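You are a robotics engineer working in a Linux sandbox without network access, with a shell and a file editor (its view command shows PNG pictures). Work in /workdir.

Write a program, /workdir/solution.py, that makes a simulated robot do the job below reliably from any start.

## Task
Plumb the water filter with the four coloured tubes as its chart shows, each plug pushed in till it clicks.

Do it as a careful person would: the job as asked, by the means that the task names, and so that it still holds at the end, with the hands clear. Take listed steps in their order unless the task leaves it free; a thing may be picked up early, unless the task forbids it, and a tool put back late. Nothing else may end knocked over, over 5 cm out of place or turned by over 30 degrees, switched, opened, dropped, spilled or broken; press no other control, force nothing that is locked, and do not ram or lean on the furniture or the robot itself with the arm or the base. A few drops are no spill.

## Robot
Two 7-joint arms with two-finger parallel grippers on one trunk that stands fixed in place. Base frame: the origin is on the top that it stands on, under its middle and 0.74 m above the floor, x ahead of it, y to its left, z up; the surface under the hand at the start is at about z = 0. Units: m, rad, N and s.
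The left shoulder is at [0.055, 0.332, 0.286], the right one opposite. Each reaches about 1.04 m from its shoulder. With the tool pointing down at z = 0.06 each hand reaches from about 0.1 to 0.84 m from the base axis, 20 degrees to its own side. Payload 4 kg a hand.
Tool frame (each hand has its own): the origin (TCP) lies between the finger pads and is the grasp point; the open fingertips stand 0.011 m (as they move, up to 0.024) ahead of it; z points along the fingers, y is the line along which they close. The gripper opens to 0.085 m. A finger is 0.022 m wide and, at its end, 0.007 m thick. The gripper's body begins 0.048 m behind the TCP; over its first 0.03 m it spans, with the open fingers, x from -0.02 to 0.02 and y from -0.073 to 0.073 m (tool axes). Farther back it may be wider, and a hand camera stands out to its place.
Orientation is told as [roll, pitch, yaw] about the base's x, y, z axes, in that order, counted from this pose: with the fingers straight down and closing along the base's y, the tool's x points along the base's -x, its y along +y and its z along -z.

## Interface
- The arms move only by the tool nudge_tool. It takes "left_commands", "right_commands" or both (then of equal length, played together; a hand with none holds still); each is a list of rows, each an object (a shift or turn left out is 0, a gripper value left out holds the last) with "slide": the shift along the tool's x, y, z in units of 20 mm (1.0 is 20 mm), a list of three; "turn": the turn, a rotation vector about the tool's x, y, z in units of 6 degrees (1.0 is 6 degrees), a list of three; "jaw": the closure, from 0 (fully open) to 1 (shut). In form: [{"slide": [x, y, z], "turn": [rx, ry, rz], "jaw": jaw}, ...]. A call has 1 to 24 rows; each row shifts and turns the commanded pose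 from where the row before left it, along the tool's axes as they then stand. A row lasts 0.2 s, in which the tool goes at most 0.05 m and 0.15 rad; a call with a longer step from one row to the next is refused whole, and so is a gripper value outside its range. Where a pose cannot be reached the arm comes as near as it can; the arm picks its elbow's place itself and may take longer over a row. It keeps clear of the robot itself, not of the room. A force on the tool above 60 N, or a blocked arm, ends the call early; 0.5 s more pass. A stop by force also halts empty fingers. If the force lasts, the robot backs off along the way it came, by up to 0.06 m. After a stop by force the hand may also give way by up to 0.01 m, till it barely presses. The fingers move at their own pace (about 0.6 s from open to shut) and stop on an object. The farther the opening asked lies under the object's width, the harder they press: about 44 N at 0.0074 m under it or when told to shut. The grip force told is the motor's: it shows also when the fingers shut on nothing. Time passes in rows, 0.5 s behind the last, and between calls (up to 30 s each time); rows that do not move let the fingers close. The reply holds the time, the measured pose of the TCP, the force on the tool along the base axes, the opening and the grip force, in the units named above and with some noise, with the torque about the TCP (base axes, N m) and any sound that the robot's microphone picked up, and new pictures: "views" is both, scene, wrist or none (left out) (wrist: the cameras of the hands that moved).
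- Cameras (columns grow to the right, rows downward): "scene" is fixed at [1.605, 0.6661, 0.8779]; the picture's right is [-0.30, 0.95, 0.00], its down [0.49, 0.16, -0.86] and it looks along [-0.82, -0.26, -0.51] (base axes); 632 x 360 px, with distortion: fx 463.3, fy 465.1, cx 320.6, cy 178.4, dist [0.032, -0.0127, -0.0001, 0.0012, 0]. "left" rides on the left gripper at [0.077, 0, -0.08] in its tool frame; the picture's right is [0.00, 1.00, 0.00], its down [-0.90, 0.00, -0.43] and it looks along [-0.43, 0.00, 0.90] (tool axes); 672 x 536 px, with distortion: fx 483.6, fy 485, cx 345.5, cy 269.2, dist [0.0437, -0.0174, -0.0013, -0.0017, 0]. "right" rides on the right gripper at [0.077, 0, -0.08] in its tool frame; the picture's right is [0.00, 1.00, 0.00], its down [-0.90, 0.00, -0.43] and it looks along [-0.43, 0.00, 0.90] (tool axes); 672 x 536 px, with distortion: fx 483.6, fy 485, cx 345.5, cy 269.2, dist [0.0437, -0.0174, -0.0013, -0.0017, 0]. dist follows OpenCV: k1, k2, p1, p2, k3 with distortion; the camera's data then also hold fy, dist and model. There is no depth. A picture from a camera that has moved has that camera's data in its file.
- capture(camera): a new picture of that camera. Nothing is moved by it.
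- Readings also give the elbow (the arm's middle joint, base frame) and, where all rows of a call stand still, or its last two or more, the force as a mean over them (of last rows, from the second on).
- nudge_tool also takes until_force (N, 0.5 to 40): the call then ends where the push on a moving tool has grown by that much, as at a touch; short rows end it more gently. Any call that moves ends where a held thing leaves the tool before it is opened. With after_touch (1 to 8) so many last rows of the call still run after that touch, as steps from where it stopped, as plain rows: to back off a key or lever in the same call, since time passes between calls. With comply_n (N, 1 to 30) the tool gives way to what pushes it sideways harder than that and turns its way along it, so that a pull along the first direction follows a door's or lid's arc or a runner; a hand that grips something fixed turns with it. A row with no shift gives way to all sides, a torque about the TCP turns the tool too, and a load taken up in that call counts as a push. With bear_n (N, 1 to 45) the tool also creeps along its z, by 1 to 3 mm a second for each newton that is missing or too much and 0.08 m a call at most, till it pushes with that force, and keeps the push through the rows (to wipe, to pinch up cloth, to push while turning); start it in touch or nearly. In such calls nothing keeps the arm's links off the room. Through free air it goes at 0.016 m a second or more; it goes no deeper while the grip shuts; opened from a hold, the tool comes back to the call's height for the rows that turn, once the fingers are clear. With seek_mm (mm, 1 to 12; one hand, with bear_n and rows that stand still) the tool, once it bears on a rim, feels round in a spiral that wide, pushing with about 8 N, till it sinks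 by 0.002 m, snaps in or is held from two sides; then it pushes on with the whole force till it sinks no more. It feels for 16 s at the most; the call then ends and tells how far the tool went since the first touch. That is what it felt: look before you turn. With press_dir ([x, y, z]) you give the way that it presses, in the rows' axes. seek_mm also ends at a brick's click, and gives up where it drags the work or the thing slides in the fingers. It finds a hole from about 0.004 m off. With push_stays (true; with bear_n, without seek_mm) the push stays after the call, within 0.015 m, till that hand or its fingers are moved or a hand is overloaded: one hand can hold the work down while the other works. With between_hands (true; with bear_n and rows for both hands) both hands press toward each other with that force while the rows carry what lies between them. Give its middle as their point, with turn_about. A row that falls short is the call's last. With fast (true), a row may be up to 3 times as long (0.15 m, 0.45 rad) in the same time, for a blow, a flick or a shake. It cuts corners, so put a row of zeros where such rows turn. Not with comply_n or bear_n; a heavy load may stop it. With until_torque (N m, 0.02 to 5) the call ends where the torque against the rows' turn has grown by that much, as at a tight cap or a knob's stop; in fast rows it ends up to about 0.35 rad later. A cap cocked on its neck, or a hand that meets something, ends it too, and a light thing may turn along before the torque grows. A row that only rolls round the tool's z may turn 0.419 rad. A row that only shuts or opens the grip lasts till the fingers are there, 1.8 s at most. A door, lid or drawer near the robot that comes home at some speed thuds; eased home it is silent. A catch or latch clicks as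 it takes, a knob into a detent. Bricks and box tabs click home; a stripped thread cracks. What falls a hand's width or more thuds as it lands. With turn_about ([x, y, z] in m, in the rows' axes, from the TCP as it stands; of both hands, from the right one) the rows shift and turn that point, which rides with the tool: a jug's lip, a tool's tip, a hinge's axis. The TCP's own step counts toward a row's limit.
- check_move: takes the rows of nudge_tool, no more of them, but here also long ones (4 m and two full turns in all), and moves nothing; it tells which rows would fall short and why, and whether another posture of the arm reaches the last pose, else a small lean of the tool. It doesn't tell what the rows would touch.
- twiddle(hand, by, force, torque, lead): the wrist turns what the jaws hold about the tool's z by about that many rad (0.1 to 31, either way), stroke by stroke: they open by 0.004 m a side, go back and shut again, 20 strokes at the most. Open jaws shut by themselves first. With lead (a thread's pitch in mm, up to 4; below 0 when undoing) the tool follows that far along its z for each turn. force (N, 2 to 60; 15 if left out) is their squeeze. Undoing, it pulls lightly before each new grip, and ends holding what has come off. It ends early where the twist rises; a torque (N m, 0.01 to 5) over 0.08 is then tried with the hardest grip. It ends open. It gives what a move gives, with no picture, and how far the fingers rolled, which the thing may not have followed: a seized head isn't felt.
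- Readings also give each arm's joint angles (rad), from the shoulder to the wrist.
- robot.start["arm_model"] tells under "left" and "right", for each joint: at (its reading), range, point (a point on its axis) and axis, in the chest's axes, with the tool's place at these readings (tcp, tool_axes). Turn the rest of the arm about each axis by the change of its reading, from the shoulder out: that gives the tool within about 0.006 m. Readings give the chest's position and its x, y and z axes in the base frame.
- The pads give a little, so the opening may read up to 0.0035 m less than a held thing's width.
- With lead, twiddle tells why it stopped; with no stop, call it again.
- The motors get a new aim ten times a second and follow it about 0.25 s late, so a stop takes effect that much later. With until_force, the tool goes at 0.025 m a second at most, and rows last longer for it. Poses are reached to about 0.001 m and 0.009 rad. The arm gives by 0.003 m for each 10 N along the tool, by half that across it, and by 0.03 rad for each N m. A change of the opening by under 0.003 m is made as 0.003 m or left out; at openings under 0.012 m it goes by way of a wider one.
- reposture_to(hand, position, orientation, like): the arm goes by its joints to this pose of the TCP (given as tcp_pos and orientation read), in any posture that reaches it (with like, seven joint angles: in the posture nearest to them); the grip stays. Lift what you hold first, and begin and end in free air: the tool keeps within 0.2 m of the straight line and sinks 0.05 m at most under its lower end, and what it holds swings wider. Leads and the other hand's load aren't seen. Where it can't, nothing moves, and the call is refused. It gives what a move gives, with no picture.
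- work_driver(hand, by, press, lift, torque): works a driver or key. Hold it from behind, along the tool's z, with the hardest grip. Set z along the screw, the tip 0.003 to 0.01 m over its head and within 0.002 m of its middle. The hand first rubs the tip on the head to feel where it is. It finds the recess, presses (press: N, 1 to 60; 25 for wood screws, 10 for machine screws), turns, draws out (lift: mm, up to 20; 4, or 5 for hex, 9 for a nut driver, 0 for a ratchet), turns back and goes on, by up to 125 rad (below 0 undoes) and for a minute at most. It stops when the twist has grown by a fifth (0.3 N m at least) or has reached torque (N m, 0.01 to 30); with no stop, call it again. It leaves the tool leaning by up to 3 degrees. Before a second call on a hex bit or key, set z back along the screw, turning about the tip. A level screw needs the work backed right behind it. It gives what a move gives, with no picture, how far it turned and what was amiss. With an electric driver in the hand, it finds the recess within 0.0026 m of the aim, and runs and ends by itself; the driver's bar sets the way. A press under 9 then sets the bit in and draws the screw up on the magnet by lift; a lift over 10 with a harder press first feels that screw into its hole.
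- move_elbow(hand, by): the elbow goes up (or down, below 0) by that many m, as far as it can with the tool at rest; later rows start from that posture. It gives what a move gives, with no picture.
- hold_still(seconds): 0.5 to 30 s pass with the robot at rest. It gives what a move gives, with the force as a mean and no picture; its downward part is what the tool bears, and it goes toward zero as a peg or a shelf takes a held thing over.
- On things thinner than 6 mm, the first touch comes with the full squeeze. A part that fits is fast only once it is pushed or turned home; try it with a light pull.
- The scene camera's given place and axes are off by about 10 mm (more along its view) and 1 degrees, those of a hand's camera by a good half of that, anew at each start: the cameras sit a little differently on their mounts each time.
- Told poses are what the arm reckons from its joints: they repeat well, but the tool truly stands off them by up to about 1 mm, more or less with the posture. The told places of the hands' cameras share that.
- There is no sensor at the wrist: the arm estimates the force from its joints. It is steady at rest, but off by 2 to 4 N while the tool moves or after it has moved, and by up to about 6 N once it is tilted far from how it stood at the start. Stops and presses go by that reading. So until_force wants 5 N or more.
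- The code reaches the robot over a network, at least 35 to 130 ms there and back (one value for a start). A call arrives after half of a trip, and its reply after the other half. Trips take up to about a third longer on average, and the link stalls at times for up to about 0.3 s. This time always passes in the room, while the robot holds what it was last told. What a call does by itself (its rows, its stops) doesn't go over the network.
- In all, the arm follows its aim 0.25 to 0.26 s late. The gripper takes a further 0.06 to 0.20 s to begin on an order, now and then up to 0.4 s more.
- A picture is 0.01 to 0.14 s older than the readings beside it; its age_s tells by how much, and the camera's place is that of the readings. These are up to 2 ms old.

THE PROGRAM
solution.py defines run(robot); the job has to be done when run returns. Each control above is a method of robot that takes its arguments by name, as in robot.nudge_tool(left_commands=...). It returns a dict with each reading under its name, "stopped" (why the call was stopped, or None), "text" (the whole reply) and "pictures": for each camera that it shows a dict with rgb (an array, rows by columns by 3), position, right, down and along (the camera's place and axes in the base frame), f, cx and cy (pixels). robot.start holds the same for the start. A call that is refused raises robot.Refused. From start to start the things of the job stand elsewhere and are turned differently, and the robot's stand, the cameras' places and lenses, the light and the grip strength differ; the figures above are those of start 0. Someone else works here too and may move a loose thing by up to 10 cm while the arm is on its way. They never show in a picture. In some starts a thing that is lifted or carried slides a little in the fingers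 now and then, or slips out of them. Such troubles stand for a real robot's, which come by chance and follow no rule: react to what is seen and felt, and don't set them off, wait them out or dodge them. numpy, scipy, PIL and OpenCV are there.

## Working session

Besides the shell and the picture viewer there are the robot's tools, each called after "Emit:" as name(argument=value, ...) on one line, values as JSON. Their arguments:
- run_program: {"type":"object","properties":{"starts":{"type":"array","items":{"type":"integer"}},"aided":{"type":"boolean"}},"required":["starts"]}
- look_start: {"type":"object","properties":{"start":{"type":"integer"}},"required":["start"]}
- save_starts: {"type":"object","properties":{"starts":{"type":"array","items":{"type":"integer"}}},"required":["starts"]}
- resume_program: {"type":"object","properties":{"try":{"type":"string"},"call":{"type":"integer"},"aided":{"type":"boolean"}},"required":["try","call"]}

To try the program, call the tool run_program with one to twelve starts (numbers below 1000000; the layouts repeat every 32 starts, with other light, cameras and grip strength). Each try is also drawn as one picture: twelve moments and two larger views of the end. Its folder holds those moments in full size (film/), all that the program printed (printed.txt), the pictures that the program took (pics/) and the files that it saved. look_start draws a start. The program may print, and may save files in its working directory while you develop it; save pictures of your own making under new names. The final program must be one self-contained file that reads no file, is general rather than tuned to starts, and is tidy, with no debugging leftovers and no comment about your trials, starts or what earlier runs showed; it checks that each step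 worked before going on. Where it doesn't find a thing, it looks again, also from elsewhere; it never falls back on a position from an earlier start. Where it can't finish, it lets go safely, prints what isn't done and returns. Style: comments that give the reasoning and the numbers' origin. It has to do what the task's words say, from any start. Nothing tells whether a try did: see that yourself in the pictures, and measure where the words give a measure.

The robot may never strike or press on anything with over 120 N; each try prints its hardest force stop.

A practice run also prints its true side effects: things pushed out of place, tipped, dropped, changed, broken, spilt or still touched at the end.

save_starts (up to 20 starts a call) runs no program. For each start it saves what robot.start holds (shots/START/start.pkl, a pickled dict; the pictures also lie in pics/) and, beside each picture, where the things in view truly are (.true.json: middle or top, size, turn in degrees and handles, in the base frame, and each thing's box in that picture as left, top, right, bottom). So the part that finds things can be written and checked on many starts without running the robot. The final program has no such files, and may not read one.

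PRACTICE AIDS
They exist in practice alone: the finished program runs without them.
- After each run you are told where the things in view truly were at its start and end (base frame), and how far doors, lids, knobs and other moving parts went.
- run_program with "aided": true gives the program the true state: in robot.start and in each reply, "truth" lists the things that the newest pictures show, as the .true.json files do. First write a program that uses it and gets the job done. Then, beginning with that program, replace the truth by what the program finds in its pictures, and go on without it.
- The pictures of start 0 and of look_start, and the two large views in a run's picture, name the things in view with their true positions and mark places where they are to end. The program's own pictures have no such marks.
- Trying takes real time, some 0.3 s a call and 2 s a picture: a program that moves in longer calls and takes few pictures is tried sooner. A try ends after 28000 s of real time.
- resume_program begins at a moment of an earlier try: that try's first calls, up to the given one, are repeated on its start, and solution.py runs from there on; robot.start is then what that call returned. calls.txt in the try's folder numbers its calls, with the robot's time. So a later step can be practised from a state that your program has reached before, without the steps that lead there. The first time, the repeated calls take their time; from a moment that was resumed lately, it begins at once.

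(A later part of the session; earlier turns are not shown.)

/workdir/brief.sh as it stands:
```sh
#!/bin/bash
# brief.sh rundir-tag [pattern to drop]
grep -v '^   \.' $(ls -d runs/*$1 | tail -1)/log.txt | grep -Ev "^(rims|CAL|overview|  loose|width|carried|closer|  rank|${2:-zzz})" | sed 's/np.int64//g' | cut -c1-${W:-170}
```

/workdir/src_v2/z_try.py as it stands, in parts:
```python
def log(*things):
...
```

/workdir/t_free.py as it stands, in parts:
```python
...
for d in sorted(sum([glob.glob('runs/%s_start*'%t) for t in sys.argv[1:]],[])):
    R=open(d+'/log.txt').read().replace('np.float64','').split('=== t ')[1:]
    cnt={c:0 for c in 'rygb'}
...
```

```bash
cd /workdir && ./brief.sh 028_start115 'before|down short|touch|push|$' | sed 's/np.float64//g; s/filled {.*//' | head -120; grep -n 'STOP\|thud' runs/028_start115/log.txt | cut -c1-330
```

```text
=== t 56.9 filled set() home 
next <b 86.3 -17.9 7.4 yaw 5.1 pitch -0.7 m1.00> 7
grip (20, 0, False) sink 3.4 gap 4.2 
=== t 117.3 
next <b 122.9 -0.4 11.8 yaw 62.7 pitch -0.1 m0.98> 6
grip (20, 14, False) sink 2.7 gap 2.9 
seated <b 14.3 145.8 39.8 yaw -0.4 pitch 0.5 m0.97> [0.41, 0.2, -0.22]
=== t 194.2 
next <y 77.1 -187.5 7.8 yaw 3.4 pitch -0.6 m0.99> 4
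grip (20, 0, False) sink 3.4 gap 4.1 
=== t 251.5 
next <y 106.4 -157.3 8.0 yaw 52.9 pitch 2.5 m0.99> 1
grip (20, 0, False) sink 3.4 gap 3.3 
=== t 301.5 
next <r 98.3 28.0 6.1 yaw 1.7 pitch 0.1 m0.99> 0
FREE gap -5.5
handle <r 137.4 29.0 3.0 yaw 1.0 pitch 3.3 m0.00> 0.006 (0, 0, False) sink 1.4 gap 4.3
free place [-20.0, -70.0, 0.0] [0.0, 0.0, 0.0] cost 0.115 False to [83.5, -26.53, 7.99]
=== t 348.6 
next <r 78.7 -41.6 8.5 yaw 2.0 pitch -1.2 m1.00> 0
grip (20, 0, False) sink 3.5 gap 4.1 
=== t 404.9 
next <r 107.2 29.7 8.7 yaw -56.7 pitch 2.0 m0.94> 3
FREE gap -5.9
handle <r 192.9 -95.8 3.0 yaw -60.6 pitch -0.1 m0.00> 0.006 (0, 0, False) sink 2.0 gap 3.3
free place [-20.01, -30.02, 0.0] [-0.0, 0.0, 45.0] cost 0.067 True to [67.77, -56.13, 8.0]
=== t 447.4 
next <r 79.3 -11.8 8.5 yaw -55.4 pitch -3.2 m0.98> 3
FREE gap -3.8
handle <r 175.5 -120.9 3.0 yaw -38.4 pitch -0.2 m0.00> 0.006 (0, 0, False) sink 2.0 gap 3.9
free place [-10.02, -10.06, 0.0] [0.0, 0.0, 45.0] cost 0.086 False to [58.54, -84.43, 8.0]
=== t 491.2 
next <r 35.8 -94.4 8.2 yaw -18.2 pitch 0.5 m1.00> 3
grip (20, -7, False) sink 1.0 gap 3.9 
=== t 544.1 
next <g 133.0 88.6 6.1 yaw -66.3 pitch -2.6 m1.00> 5
grip (20, 0, False) sink 3.4 gap 3.5 
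=== t 596.2 
next <g 27.9 27.6 7.2 yaw -4.6 pitch -1.7 m1.00> 2
FREE gap -10.9
handle <g 144.3 21.7 3.0 yaw 12.6 pitch -1.6 m0.00> 0.006 (0, 0, False) sink 1.7 gap 3.2
free place [40.01, 0.31, 0.0] [0.0, -0.0, -30.0] cost 0.080 True to [72.53, 55.99, 7.99]
=== t 633.1 
next <g 89.1 -31.1 8.0 yaw 31.6 pitch -0.0 m0.97> 2
FREE gap -2.6
handle <g 157.9 8.9 3.0 yaw 26.0 pitch 2.4 m0.00> 0.006 (0, 0, False) sink 1.5 gap 3.2
free place [30.04, 49.27, 0.0] [0.0, 0.0, -45.0] cost 0.130 False to [110.59, 58.69, 8.0]
=== t 677.4 
next <g 88.6 3.6 8.0 yaw 26.6 pitch -0.5 m1.00> 2
FREE gap -10.6
handle <g 133.6 26.2 3.0 yaw 26.4 pitch 1.3 m0.00> 0.006 (0, 0, False) sink 1.8 gap 4.2
free place [20.03, 29.63, 0.0] [0.0, 0.0, -45.0] cost 0.107 False to [102.96, 55.91, 7.99]
=== t 718.0 
next <g 54.8 31.8 7.5 yaw 4.8 pitch -1.7 m1.00> 2
FREE gap -5.9
handle <g 116.5 37.5 3.0 yaw 4.3 pitch 0.8 m0.00> 0.006 (0, 0, False) sink 1.8 gap 3.6
free place [70.0, 40.0, 0.0] [0.0, 0.0, 0.0] cost 0.089 True to [111.78, 61.72, 7.99]
=== t 756.5 
next <g 112.2 -7.7 8.6 yaw 40.4 pitch -0.7 m1.00> 2
FREE gap -7.1
handle <g 141.5 16.9 3.9 yaw 39.4 pitch 0.8 m0.00> 0.006 (0, 0, False) sink 2.8 gap 3.9
free place [0.07, 59.78, 0.0] [-0.0, -0.0, -45.0] cost 0.196 False to [105.49, 64.98, 7.99]
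=== t 800.2 
next <g 42.4 30.3 6.9 yaw -1.5 pitch -0.2 m1.00> 2
FREE gap -10.9
handle <g 146.8 23.0 3.0 yaw -4.8 pitch -0.3 m0.00> 0.006 (0, 0, False) sink 1.9 gap 3.5
free place [90.02, -9.95, 0.0] [-0.0, 0.0, -30.0] cost 0.131 True to [135.65, 52.55, 7.99]
=== t 840.6 
next <g 167.6 128.9 7.8 yaw -114.8 pitch 1.6 m0.99> 2
grip (20, -14, False) sink -1.4 gap 3.2 
seated <r 11.0 -214.8 40.0 yaw 0.4 pitch 0.1 m1.00> [-0.28, -0.18, 0.03]
seated <y 11.6 -145.6 40.1 yaw 0.1 pitch 0.0 m1.00> [-0.28, -0.18, 0.03]
seated <g 10.8 -94.0 40.0 yaw 0.6 pitch 0.1 m1.00> [-0.12, -0.33, -0.0]
seated <r 11.5 -26.6 40.3 yaw -0.5 pitch 0.0 m1.00> [0.26, -0.27, 0.29]
seated <y 12.0 25.4 40.3 yaw -0.9 pitch 0.0 m1.00> [0.26, -0.27, 0.29]
seated <g 11.1 93.4 40.2 yaw -1.2 pitch 0.0 m1.00> [0.36, 0.19, 0.16]
seated <b 11.8 146.0 40.2 yaw -0.3 pitch 0.2 m1.00> [0.36, 0.19, 0.16]
seated <b 11.4 215.1 40.2 yaw 0.2 pitch 0.0 m1.00> [0.36, 0.19, 0.16]
=== t 904.6 
78:   . 50 t90 rows7until_force p [32.4, 207.6, 58.2] off [5.9, 0.2, -0.7] [-0.0, 0.0, -0.1] F [1.3, 0.1, -1.7] w 0.0155 q [0.24, 1.32, 1.25, 1.05, -0.8, 1.11, 1.34] room 0.025 STOP stopped in row 7 (left hand): the force on the tool changed by as much as was asked; the commanded p
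132:   . 86 t151 rows6until_force p [32.1, 141.8, 60.7] off [5.1, -0.3, -1.1] [0.3, -0.2, 0.0] F [0.6, 0.8, -0.5] w 0.0158 q [0.24, 1.26, 1.24, 1.11, -0.87, 1.3, 1.53] room 0.025 STOP stopped in row 6 (left hand): the force on the tool changed by as much as was asked; the commanded p
337:   . 221 t379 rows7until_force p [31.1, -215.8, 59.1] off [3.4, 0.3, -1.0] [0.3, 0.3, -0.0] F [-2.3, 1.8, -2.7] w 0.0155 q [1.03, 1.14, 1.34, 1.92, -0.79, 1.26, 1.41] room 0.043 STOP stopped in row 7 (left hand): the force on the tool changed by as much as was asked; the commanded p
459:   . 303 t517 rows6until_force p [30.3, -26.6, 61.5] off [3.0, 0.1, -0.8] [-0.0, 0.2, 0.4] F [-3.5, -1.1, -1.5] w 0.0155 q [0.56, 1.21, 1.3, 1.52, -0.82, 1.34, 1.54] room 0.036 STOP stopped in row 6 (left hand): the force on the tool changed by as much as was asked; the commanded p
739:   . 501 t834 rows1 p [149.3, 130.0, 229.9] off [-0.2, -0.1, -0.3] [-0.1, -0.2, -0.0] F [-0.5, -0.5, -1.6] w 0.085 q [0.37, 1.03, 1.47, 1.23, -1.27, 1.39, 1.68] room 0.060 heard: thud 
```

```bash
cd /workdir && python rounds.py 028_start126 453 590 708 861 && cp v/a.png v/a126.png && python rounds.py 028_start115 544 596 756 840 && cp v/a.png v/a115.png; awk '/=== t 453.4/,/=== t 477.5/' runs/028_start126/log.txt | cut -c1-260; awk '/=== t 590.5/,/=== t 607.5/' runs/028_start126/log.txt | cut -c1-260
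```

```text
453 [249, 251, 253, 255, 257] [260] 40159
590 [327, 329, 331, 333, 335] [] 40620
708 [407, 409, 411, 413, 415] [418] 40866
861 [494, 496, 498, 500, 502] [506, 509] 37014
544 [315, 317, 319, 321, 323] [326, 333] 33674
596 [348, 350, 352, 354, 356] [359, 362] 34138
756 [450, 452, 454, 456, 458] [463, 466] 34401
840 [502, 504, 506, 508, 510] [516, 526] 34903
=== t 453.4 filled {1, 4, 6, 7} home 
  loose <r 54.5 95.0 8.0 yaw 37.5 pitch 0.0 m1.00> <r 53.3 96.6 5.6 yaw 34.9 pitch -2.5 m0.99>
  loose <r 95.0 32.0 8.0 yaw 37.5 pitch 0.0 m0.86> <r 95.9 33.9 5.6 yaw 34.1 pitch -4.7 m0.98>
  loose <g 75.5 194.0 5.0 yaw 37.5 pitch 0.0 m1.00> <g 77.0 192.5 8.3 yaw 34.8 pitch -1.0 m0.99>
  loose <g 30.5 261.5 5.0 yaw 37.5 pitch 0.0 m0.99> <g 29.6 260.0 4.8 yaw 33.2 pitch -2.4 m1.00>
  rank <r 95.9 33.9 5.6 yaw 34.1 pitch -4.7 m0.98> 0 now 2.00 later 2.84 gap 1.0
  rank <g 77.0 192.5 8.3 yaw 34.8 pitch -1.0 m0.99> 2 now 2.84 later 3.54 gap -1000.0
next <r 95.9 33.9 5.6 yaw 34.1 pitch -4.7 m0.98> 0
   . 258 t460 rows1 p [150.4, 130.1, 230.4] off [0.3, -0.2, 0.3] [0.1, 0.1, 0.1] F [0.4, -1.5, 0.6] w 0.0244 q [0.36, 0.97, 1.35, 1.23, 1.99, -1.3, -1.5] room 0.055 
   . 259 t462 rows8 p [119.8, 49.5, 92.5] off [0.1, -0.6, -0.7] [0.2, 0.0, -0.0] F [0.1, 0.6, -1.4] w 0.0244 q [0.26, 1.29, 1.34, 0.87, 2.12, -1.77, -2.36] room 0.035 
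   . 260 LOOK
closer <r 97.3 33.6 8.0 yaw 35.5 pitch -0.0 m1.00>
grip (20, 0, False) sink 3.4 gap 2.5 
TROUBLE no clear way for the arm
   . 261 t470 rows8until_force p [174.9, 100.2, 220.2] off [-0.1, 0.2, 0.2] [0.1, -0.1, -0.4] F [0.6, 1.8, 0.0] w 0.0244 q [0.46, 0.97, 1.37, 1.3, 1.98, -1.27, -1.51] room 0.075 
   . 262 t471 rows1 p [174.8, 100.0, 220.4] off [-0.2, -0.1, 0.3] [0.0, -0.1, -0.2] F [0.7, 1.7, 0.1] w 0.0848 q [0.46, 0.97, 1.37, 1.3, 1.98, -1.27, -1.51] room 0.075 
   . 263 LOOK
   . 264 t473 rows4 p [134.9, -10.6, 240.6] off [-0.1, -0.6, 0.6] [0.3, -0.2, -0.0] F [0.6, 1.0, 0.1] w 0.0848 q [0.7, 0.82, 1.49, 1.61, 2.09, -1.29, -1.44] room 0.095 
   . 265 LOOK
   . 266 t474 rows5 p [255.3, -80.4, 230.1] off [0.3, -0.4, 0.1] [0.0, 0.1, 0.2] F [0.5, -0.2, 0.0] w 0.0848 q [0.81, 1.01, 1.47, 1.2, 2.2, -1.53, -1.96] room 0.121 
   . 267 LOOK
   . 268 t476 rows3 p [194.5, -120.4, 239.5] off [-0.5, -0.4, -0.5] [-0.2, -0.3, -0.4] F [0.6, 0.4, 0.2] w 0.0848 q [0.83, 0.81, 1.46, 1.56, 2.12, -1.48, -1.67] room 0.134 
   . 269 LOOK
   . 270 t478 rows5 p [145.3, -240.6, 241.2] off [0.3, -0.6, 1.2] [0.1, 0.3, 0.3] F [1.1, 2.0, -0.9] w 0.0848 q [1.27, 0.71, 1.71, 1.91, 2.22, -1.37, -1.7] room 0.111 
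   . 271 LOOK
=== t 477.5 filled {1, 4, 6, 7} home 
=== t 590.5 filled {0, 1, 3, 4, 6, 7} home 
  loose <g 27.5 261.5 2.0 yaw 37.5 pitch 0.0 m0.98> <g 27.8 261.6 2.0 yaw 33.1 pitch -2.3 m1.00>
  loose <g 75.5 195.5 2.0 yaw 37.5 pitch 0.0 m0.98> <g 76.2 193.3 6.2 yaw 34.2 pitch -1.8 m0.99>
  rank <g 76.2 193.3 6.2 yaw 34.2 pitch -1.8 m0.99> 2 now 2.84 later 0.00 gap -1000.0
next <g 76.2 193.3 6.2 yaw 34.2 pitch -1.8 m0.99> 2
TRAP blue [1, 2, 3, 4, 6, 7]
   . 336 t595 rows1 p [120.1, -209.5, 250.1] off [0.2, 0.4, -0.1] [-0.1, 0.1, 0.0] F [0.3, 1.5, -0.3] w 0.0144 q [1.14, 0.82, 1.84, 1.9, 2.15, -1.55, -1.5] room 0.085 
TROUBLE no clear way for the arm
   . 337 t598 rows2until_force p [144.8, -240.3, 239.9] off [-0.2, -0.3, -0.1] [-0.1, -0.1, 0.0] F [-0.4, 0.2, -0.4] w 0.0144 q [1.23, 0.87, 1.85, 1.91, 2.1, -1.56, -1.57] room 0.108 
   . 338 t600 rows1 p [144.7, -239.8, 240.6] off [-0.2, 0.3, 0.7] [-0.2, 0.3, -0.3] F [0.5, 0.9, -0.9] w 0.0852 q [1.22, 0.87, 1.85, 1.9, 2.11, -1.56, -1.57] room 0.110 
   . 339 LOOK
   . 340 t602 rows5 p [195.9, -119.6, 239.3] off [0.9, 0.4, -0.7] [-0.5, 0.5, -0.3] F [0.2, -0.5, -1.5] w 0.0852 q [0.83, 0.93, 1.62, 1.54, 2.0, -1.62, -1.62] room 0.097 
   . 341 LOOK
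   . 342 t603 rows3 p [254.8, -79.5, 230.1] off [-0.2, 0.5, 0.1] [-0.1, 0.2, -0.1] F [0.7, 1.0, -0.4] w 0.0852 q [0.81, 1.09, 1.62, 1.19, 2.06, -1.62, -1.9] room 0.097 
   . 343 LOOK
   . 344 t605 rows5 p [135.3, -10.5, 240.4] off [0.3, -0.5, 0.4] [0.2, 0.0, 0.0] F [0.5, 0.5, 0.0] w 0.0852 q [0.7, 0.94, 1.64, 1.6, 1.96, -1.44, -1.39] room 0.097 
   . 345 LOOK
   . 346 t608 rows4 p [174.3, 99.7, 220.1] off [-0.7, -0.3, 0.1] [0.2, -0.3, 0.1] F [1.3, 0.3, 0.1] w 0.0852 q [0.48, 1.06, 1.52, 1.31, 1.85, -1.38, -1.48] room 0.080 
   . 347 LOOK
=== t 607.5 filled {0, 1, 3, 4, 6, 7} home 
```

View /workdir/v/a126.png

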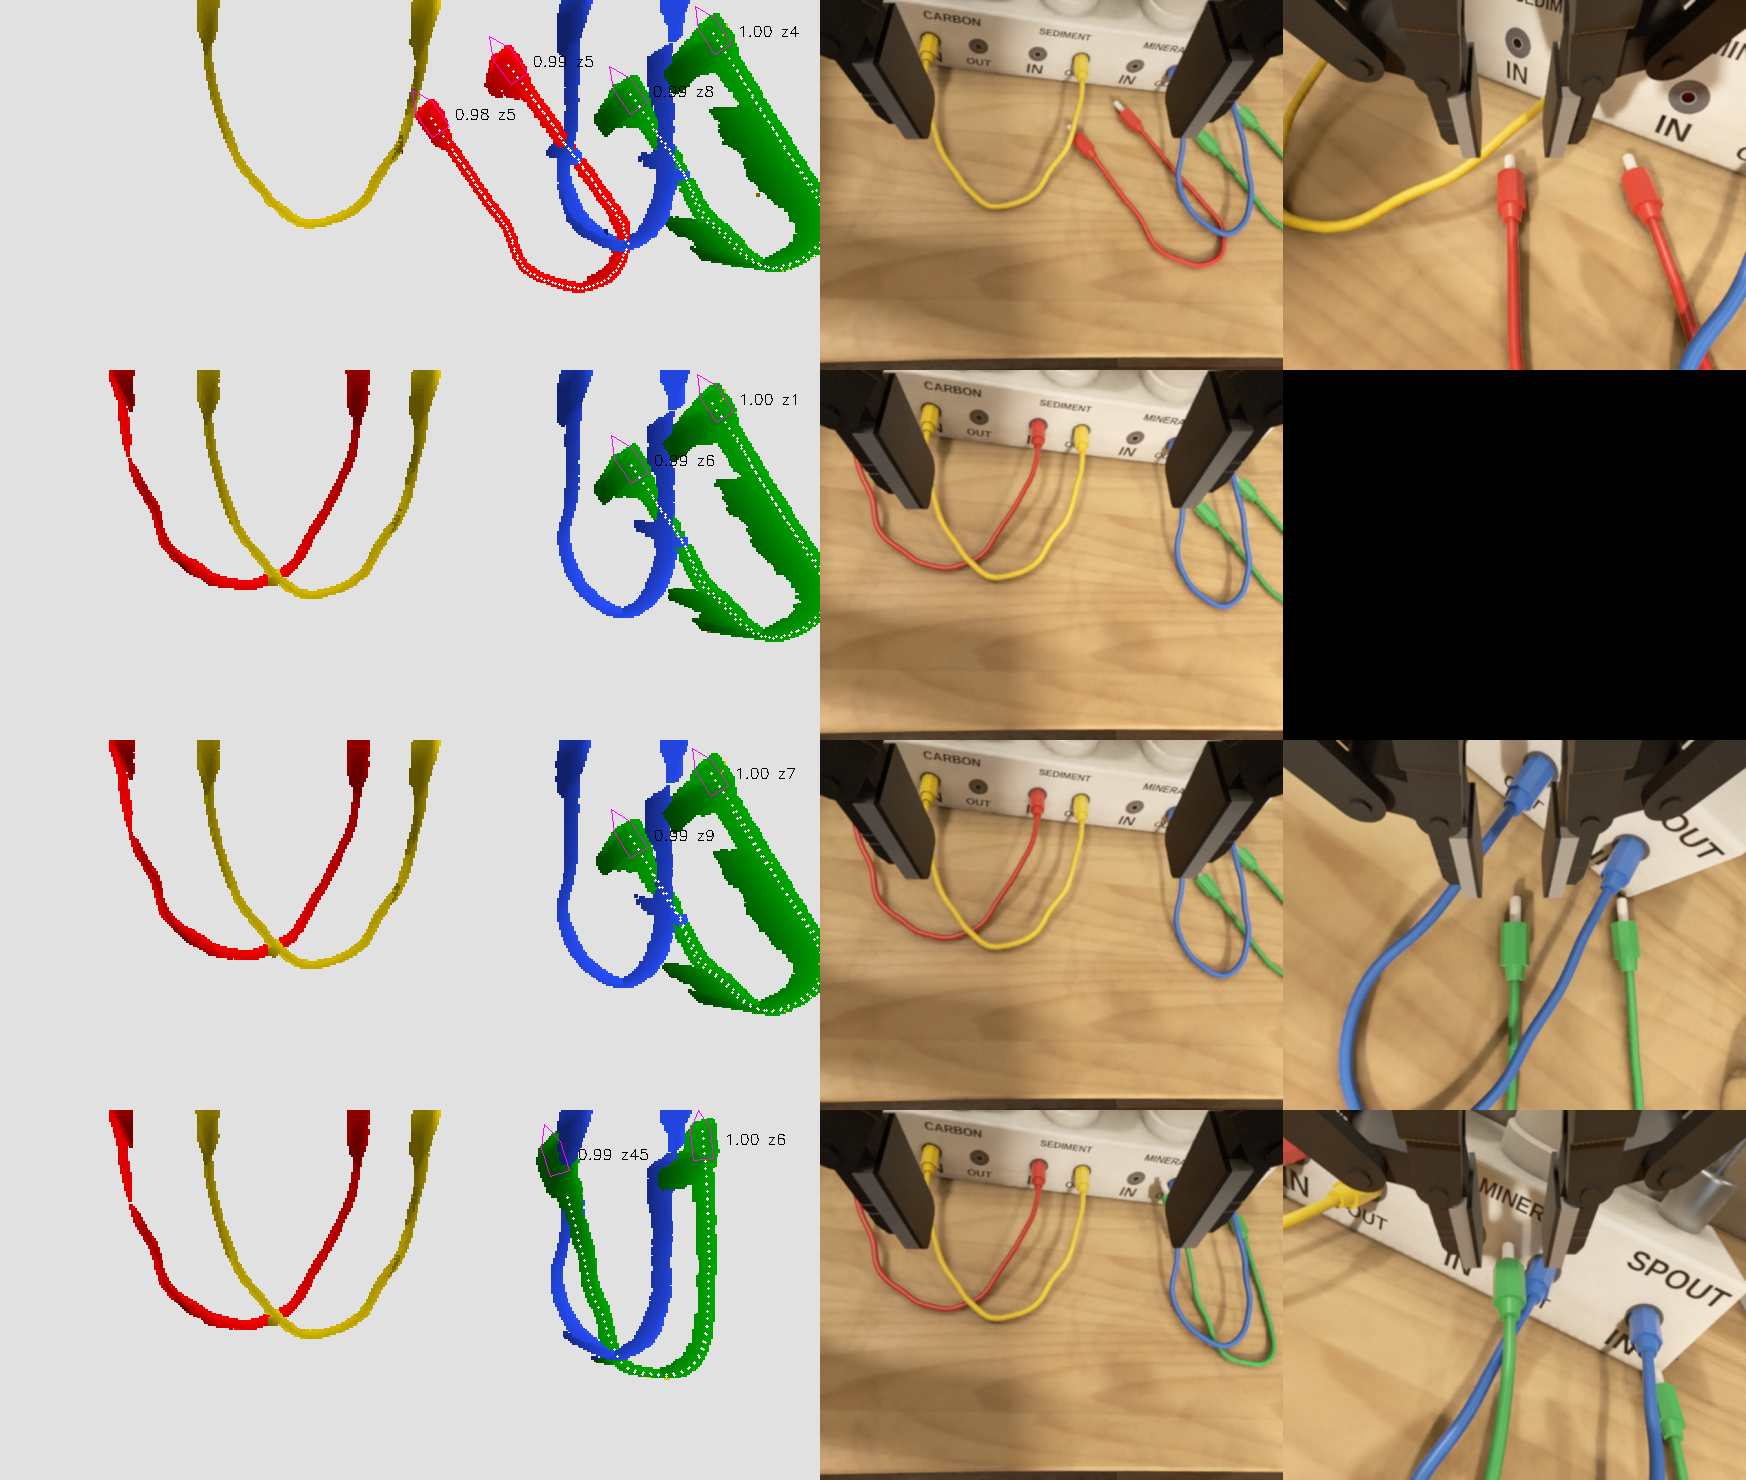

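View /workdir/v/a115.png

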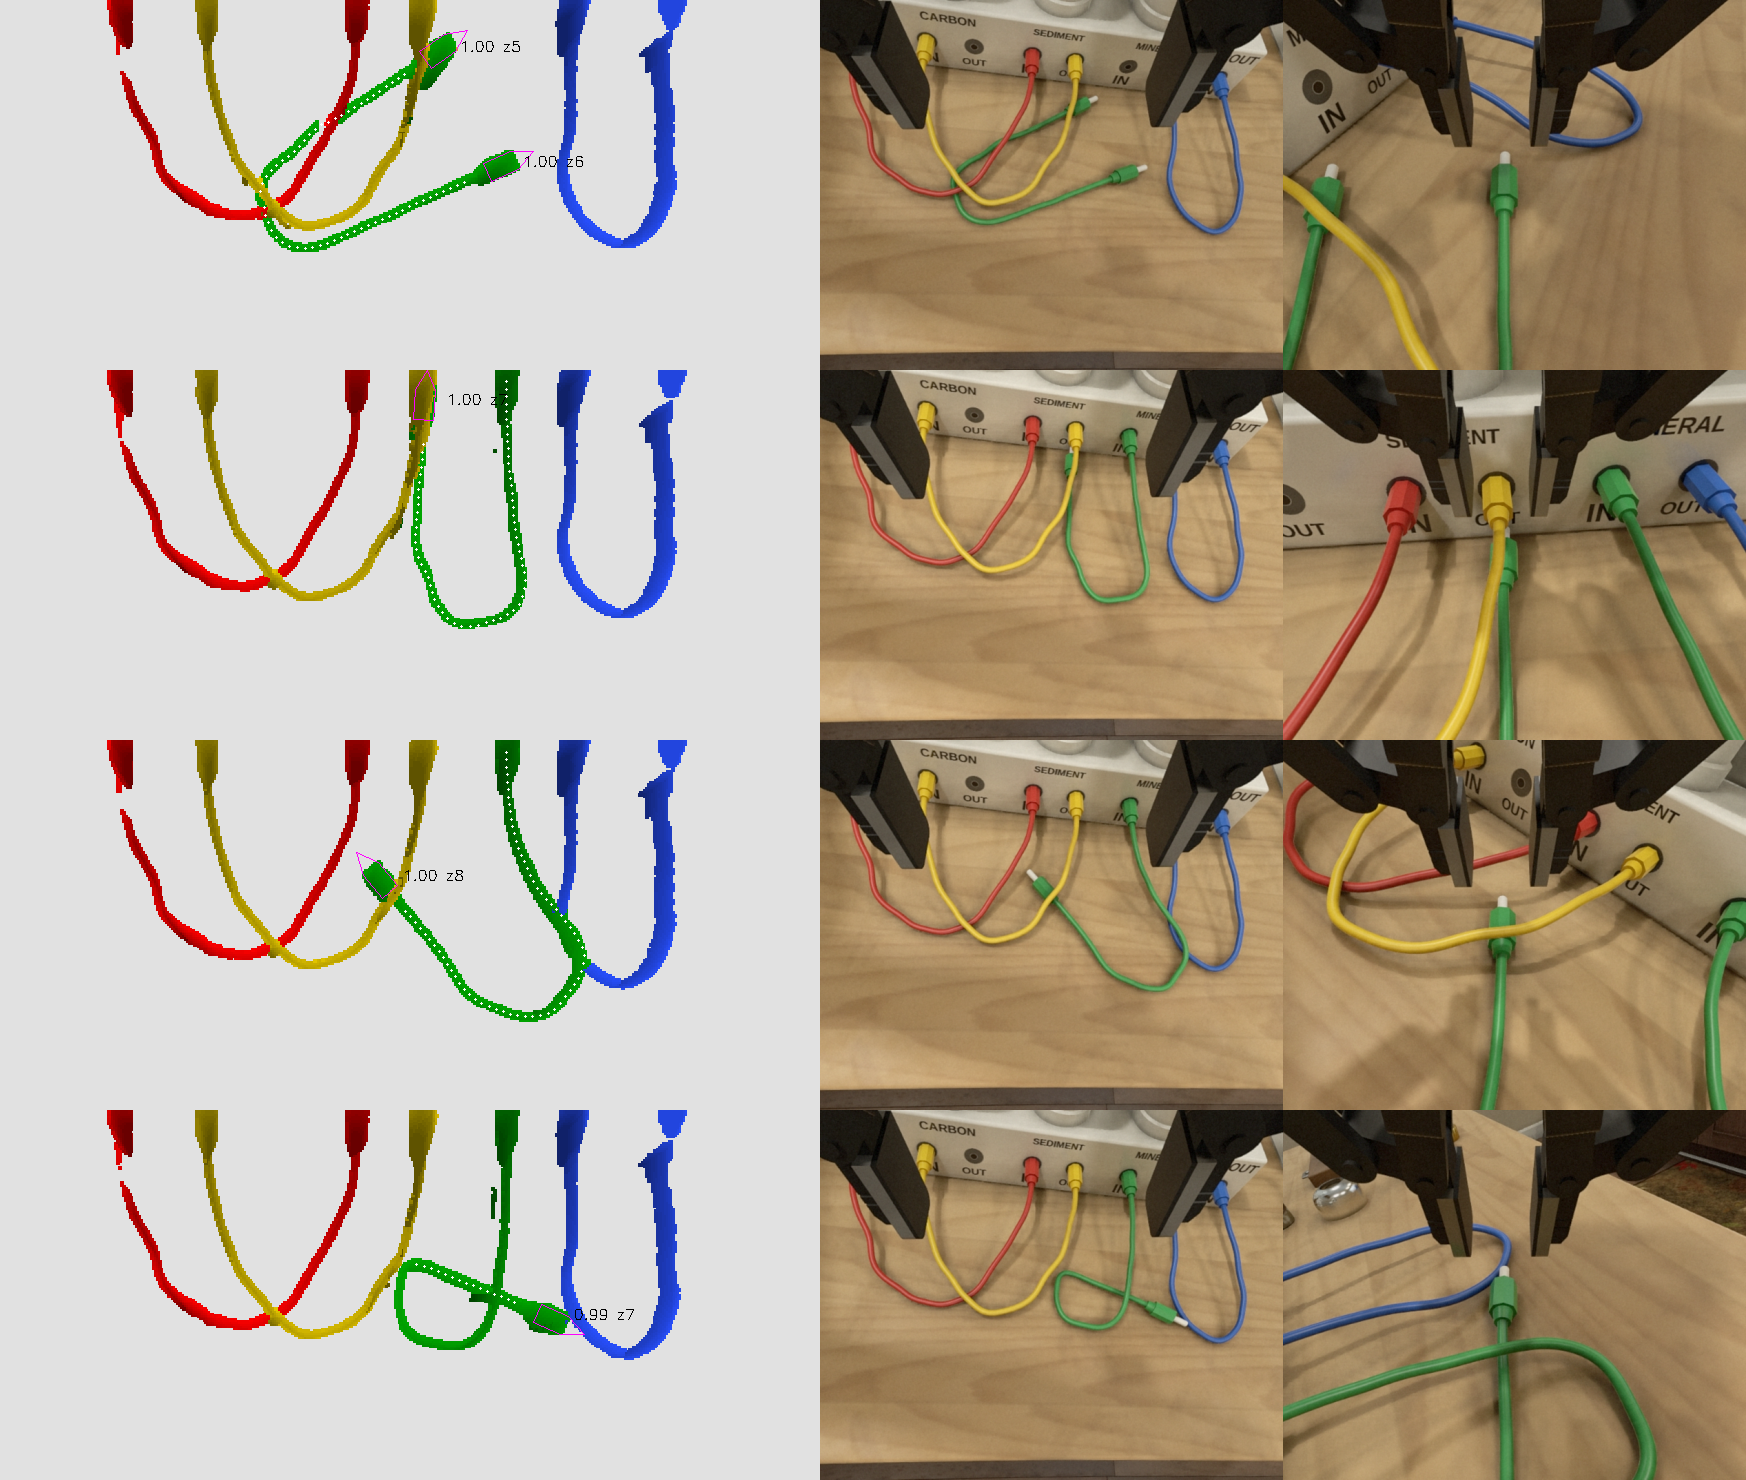

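```bash
cd /workdir && cat > t_flip.py <<'E'
import glob,re,ast
for d in sorted(glob.glob('runs/02[3-9]_*')+glob.glob('runs/0[3-9]*_*')):
    try: L=open(d+'/log.txt').read().splitlines()
    except: continue
    neg=[];prev=None;first=None
    for i,l in enumerate(L):
        m=re.search(r' q (\[.*?\])',l)
        if m:
            q=ast.literal_eval(m.group(1))
            if q[5]<0:
                neg.append(i)
                if first is None: first=(prev,l)
            prev=l
    if neg:
        print(d,len(neg))
        for l in first: print('    ',re.sub(r'off.*? w ','',l)[:200])
E
python t_flip.py; cat t_w.py; python t_w.py 027; python t_w.py 028; python t_w.py 023
```

```text
runs/023_start122 4
        . 136 t226 repost p [57.4, 46.3, 123.4] 0.0852 q [1.87, -0.6, 2.41, 2.13, 0.29, 0.11, -1.96] room 0.065 
        . 137 t228 repost p [80.2, 66.7, 149.8] 0.0852 q [2.26, -0.44, 2.9, 2.28, 0.3, -0.26, -1.99] room 0.032 
runs/027_start104 94
        . 241 t426 repost p [150.0, 129.4, 229.9] 0.0236 q [-0.75, 0.52, -0.34, 1.52, 0.56, 0.98, -2.2] room 0.109 
        . 242 t429 rows10 p [140.3, -62.5, 92.9] 0.0236 q [-1.1, 0.43, -0.44, 2.42, -0.01, -0.03, -2.66] room 0.021 
runs/027_start106 3
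        . 161 t281 repost p [150.2, 129.4, 229.7] 0.0237 q [-0.53, 0.53, -0.15, 1.47, 0.46, 0.99, -2.2] room 0.109 
        . 162 t284 rows10 p [146.0, -58.1, 92.3] 0.0237 q [-0.79, 0.41, -0.26, 2.39, -0.12, -0.03, -2.74] room 0.027 
runs/027_start108 6
        . 102 t168 repost p [58.1, 144.1, 124.7] 0.0336 q [1.83, -0.8, 2.35, 1.82, 0.22, 0.27, -1.83] room 0.069 
        . 103 t170 repost p [80.5, 141.0, 150.8] 0.0336 q [2.03, -0.6, 2.65, 2.1, 0.21, -0.23, -1.83] room 0.082 
runs/028_start110 2
        . 192 t337 rows1 p [108.0, -65.7, 93.3] 0.0243 q [-0.84, 0.45, -0.39, 2.3, 0.03, 0.11, -2.66] room 0.049 
        . 193 t341 rows14until_force p [91.4, -49.1, 27.6] 0.0243 q [-0.69, 0.65, -0.27, 2.29, 0.0, -0.09, -2.65] room 0.052 
runs/028_start117 4
        . 105 t180 repost p [55.4, 143.1, 125.4] 0.0335 q [1.79, -0.83, 2.27, 1.86, 0.56, 0.25, -2.12] room 0.067 
        . 106 t183 repost p [78.6, 139.9, 151.7] 0.0335 q [2.17, -0.58, 2.83, 2.16, 0.34, -0.39, -2.0] room 0.048 
runs/028_start118 2
        . 124 t213 rows1 p [92.1, -169.1, 92.2] 0.0245 q [-1.16, 0.5, -0.78, 2.4, 0.06, 0.24, -1.98] room 0.025 
        . 125 t216 rows14until_force p [68.0, -168.6, 26.4] 0.0245 q [-0.87, 0.69, -0.52, 2.44, 0.07, -0.04, -1.99] room 0.016 
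runs/028_start125 3
        . 104 t176 repost p [89.7, -110.1, 130.5] 0.0341 q [2.05, -0.74, 1.71, 2.39, 1.32, 1.22, -2.91] room 0.028 
        . 105 t185 repost p [227.8, -100.4, 183.1] 0.0341 q [-0.26, 0.74, 1.8, 2.47, 1.95, -1.58, -0.67] room 0.007 
runs/028_start126 365
        . 86 t145 rows1 p [92.1, -41.8, 90.5] 0.024 q [0.56, 0.64, 0.6, 2.12, 0.33, 0.06, -0.52] room 0.036 
        . 87 t149 rows14until_force p [98.1, -6.3, 30.9] 0.024 q [0.44, 0.82, 0.55, 2.05, 0.31, -0.07, -0.52] room 0.036 
runs/028_start153 3
        . 398 t702 repost p [150.1, 129.3, 230.2] 0.0244 q [-0.32, 0.52, 0.19, 1.48, 0.24, 0.94, -2.03] room 0.110 
        . 399 t706 rows11 p [162.5, -41.6, 92.3] 0.0244 q [-0.35, 0.41, 0.15, 2.4, -0.54, -0.08, -2.54] room 0.026 
import re,glob,sys,numpy as np
SY=np.array([-0.215, -0.146, -0.094, -0.026, 0.026, 0.094, 0.146, 0.215])*1000
L={'r':(0,3),'y':(1,4),'g':(2,5),'b':(6,7)}
for d in sorted(sum([glob.glob('runs/%s_*'%a) for a in sys.argv[1:]],[])):
    out=[]; order=''
    for blk in open(d+'/log.txt').read().split('=== t ')[1:]:
        f=eval(re.search(r'filled (set\(\)|\{.*?\})',blk).group(1)); m=re.search(r'\nnext <(\w) (\S+) (\S+) .*> (\d)',blk)
        if not m: continue
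        c,x,y,s=m.group(1),float(m.group(2)),float(m.group(3)),int(m.group(4))
        p1='\ngrip' in blk; order+=(c.upper() if p1 else c)+('!' if 'TROUBLE' in blk else '')
        for k,(a,b) in L.items():
            if a in f and b in f and (x/185)**2+((y-(SY[a]+SY[b])/2)/((SY[b]-SY[a])/2))**2<1 and not a<s<b and p1:
                out.append('t%s %s(%.0f,%.0f)->%d in %s%s'%(blk.split()[0],c,x,y,s,k,' !' if 'TROUBLE' in blk else ''))
    print(d[5:],order[:40],out)
027_start100 BbBYYRRggGG []
027_start101 BbBYYrRRGG []
027_start102 BBYYrRRGG []
027_start103 BBYYRrRgGG []
027_start104 BBYYRRgGG []
027_start105 BBYYrRRgGG []
027_start106 BBRRgGGyYyY []
027_start108 BBYYRRgGG []
027_start183 BBYYrRrrRGggG []
027_start96 BBYYRRggGG []
027_start98 BbBYYrRRgGG []
027_start99 BBRRyYYgGgG []
028_start110 BBrRRYYgGG ['t448.6 y(37,-89)->4 in r']
028_start115 BBYYrRrrRGggggggG ['t348.6 r(79,-42)->0 in y']
028_start116 BBYYRRgGG []
028_start117 BBYyYrRRgGG []
028_start118 BBYYRRGG []
028_start120 BBYYrRRg!g!gGG []
028_start123 BBRRyYYgGG []
028_start125 BbBYYrRRgGG []
028_start126 Bb!bbBYYR!RRg!g!g!g!g!g!gg!gggGgG ['t904.4 g(33,185)->2 in b']
028_start127 BBRRyYYgGgG []
028_start139 BBYYrrrrRRgGG ['t479.0 r(78,-28)->0 in y']
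028_start153 BbBYYgrGGrRrR []
023_start107 BBYYr!rr!rRRggGG []
023_start109 BBrRRyYyYgGG ['t419.8 y(38,-92)->4 in r']
023_start111 BBRRyYyYGgG []
023_start112 BBRRYYGggG ['t315.9 y(32,-175)->4 in r']
023_start113 BBgYYRRggGG ['t556.0 g(28,-65)->5 in r', 't556.0 g(28,-65)->5 in y']
023_start114 BBRRgGGyYyY ['t410.6 y(97,-126)->4 in r']
023_start119 bBBYYRrr!R!RGgG ['t457.0 r(50,1)->0 in y !']
023_start121 BbBYYg!g!GGrrrRR ['t379.4 g(52,186)->2 in b', 't436.1 g(137,158)->5 in b', 't615.4 r(110,-22)->0 in y', 't615.4 r(110,-22)->0 in g']
023_start122 BBYYRRgGG []
023_start124 BbBYYRRgGG []
023_start151 B!bBBYYRrr!R!RGgG ['t461.6 r(41,-16)->0 in y !']
023_start97 bBBYYrrRrRGgG []
```

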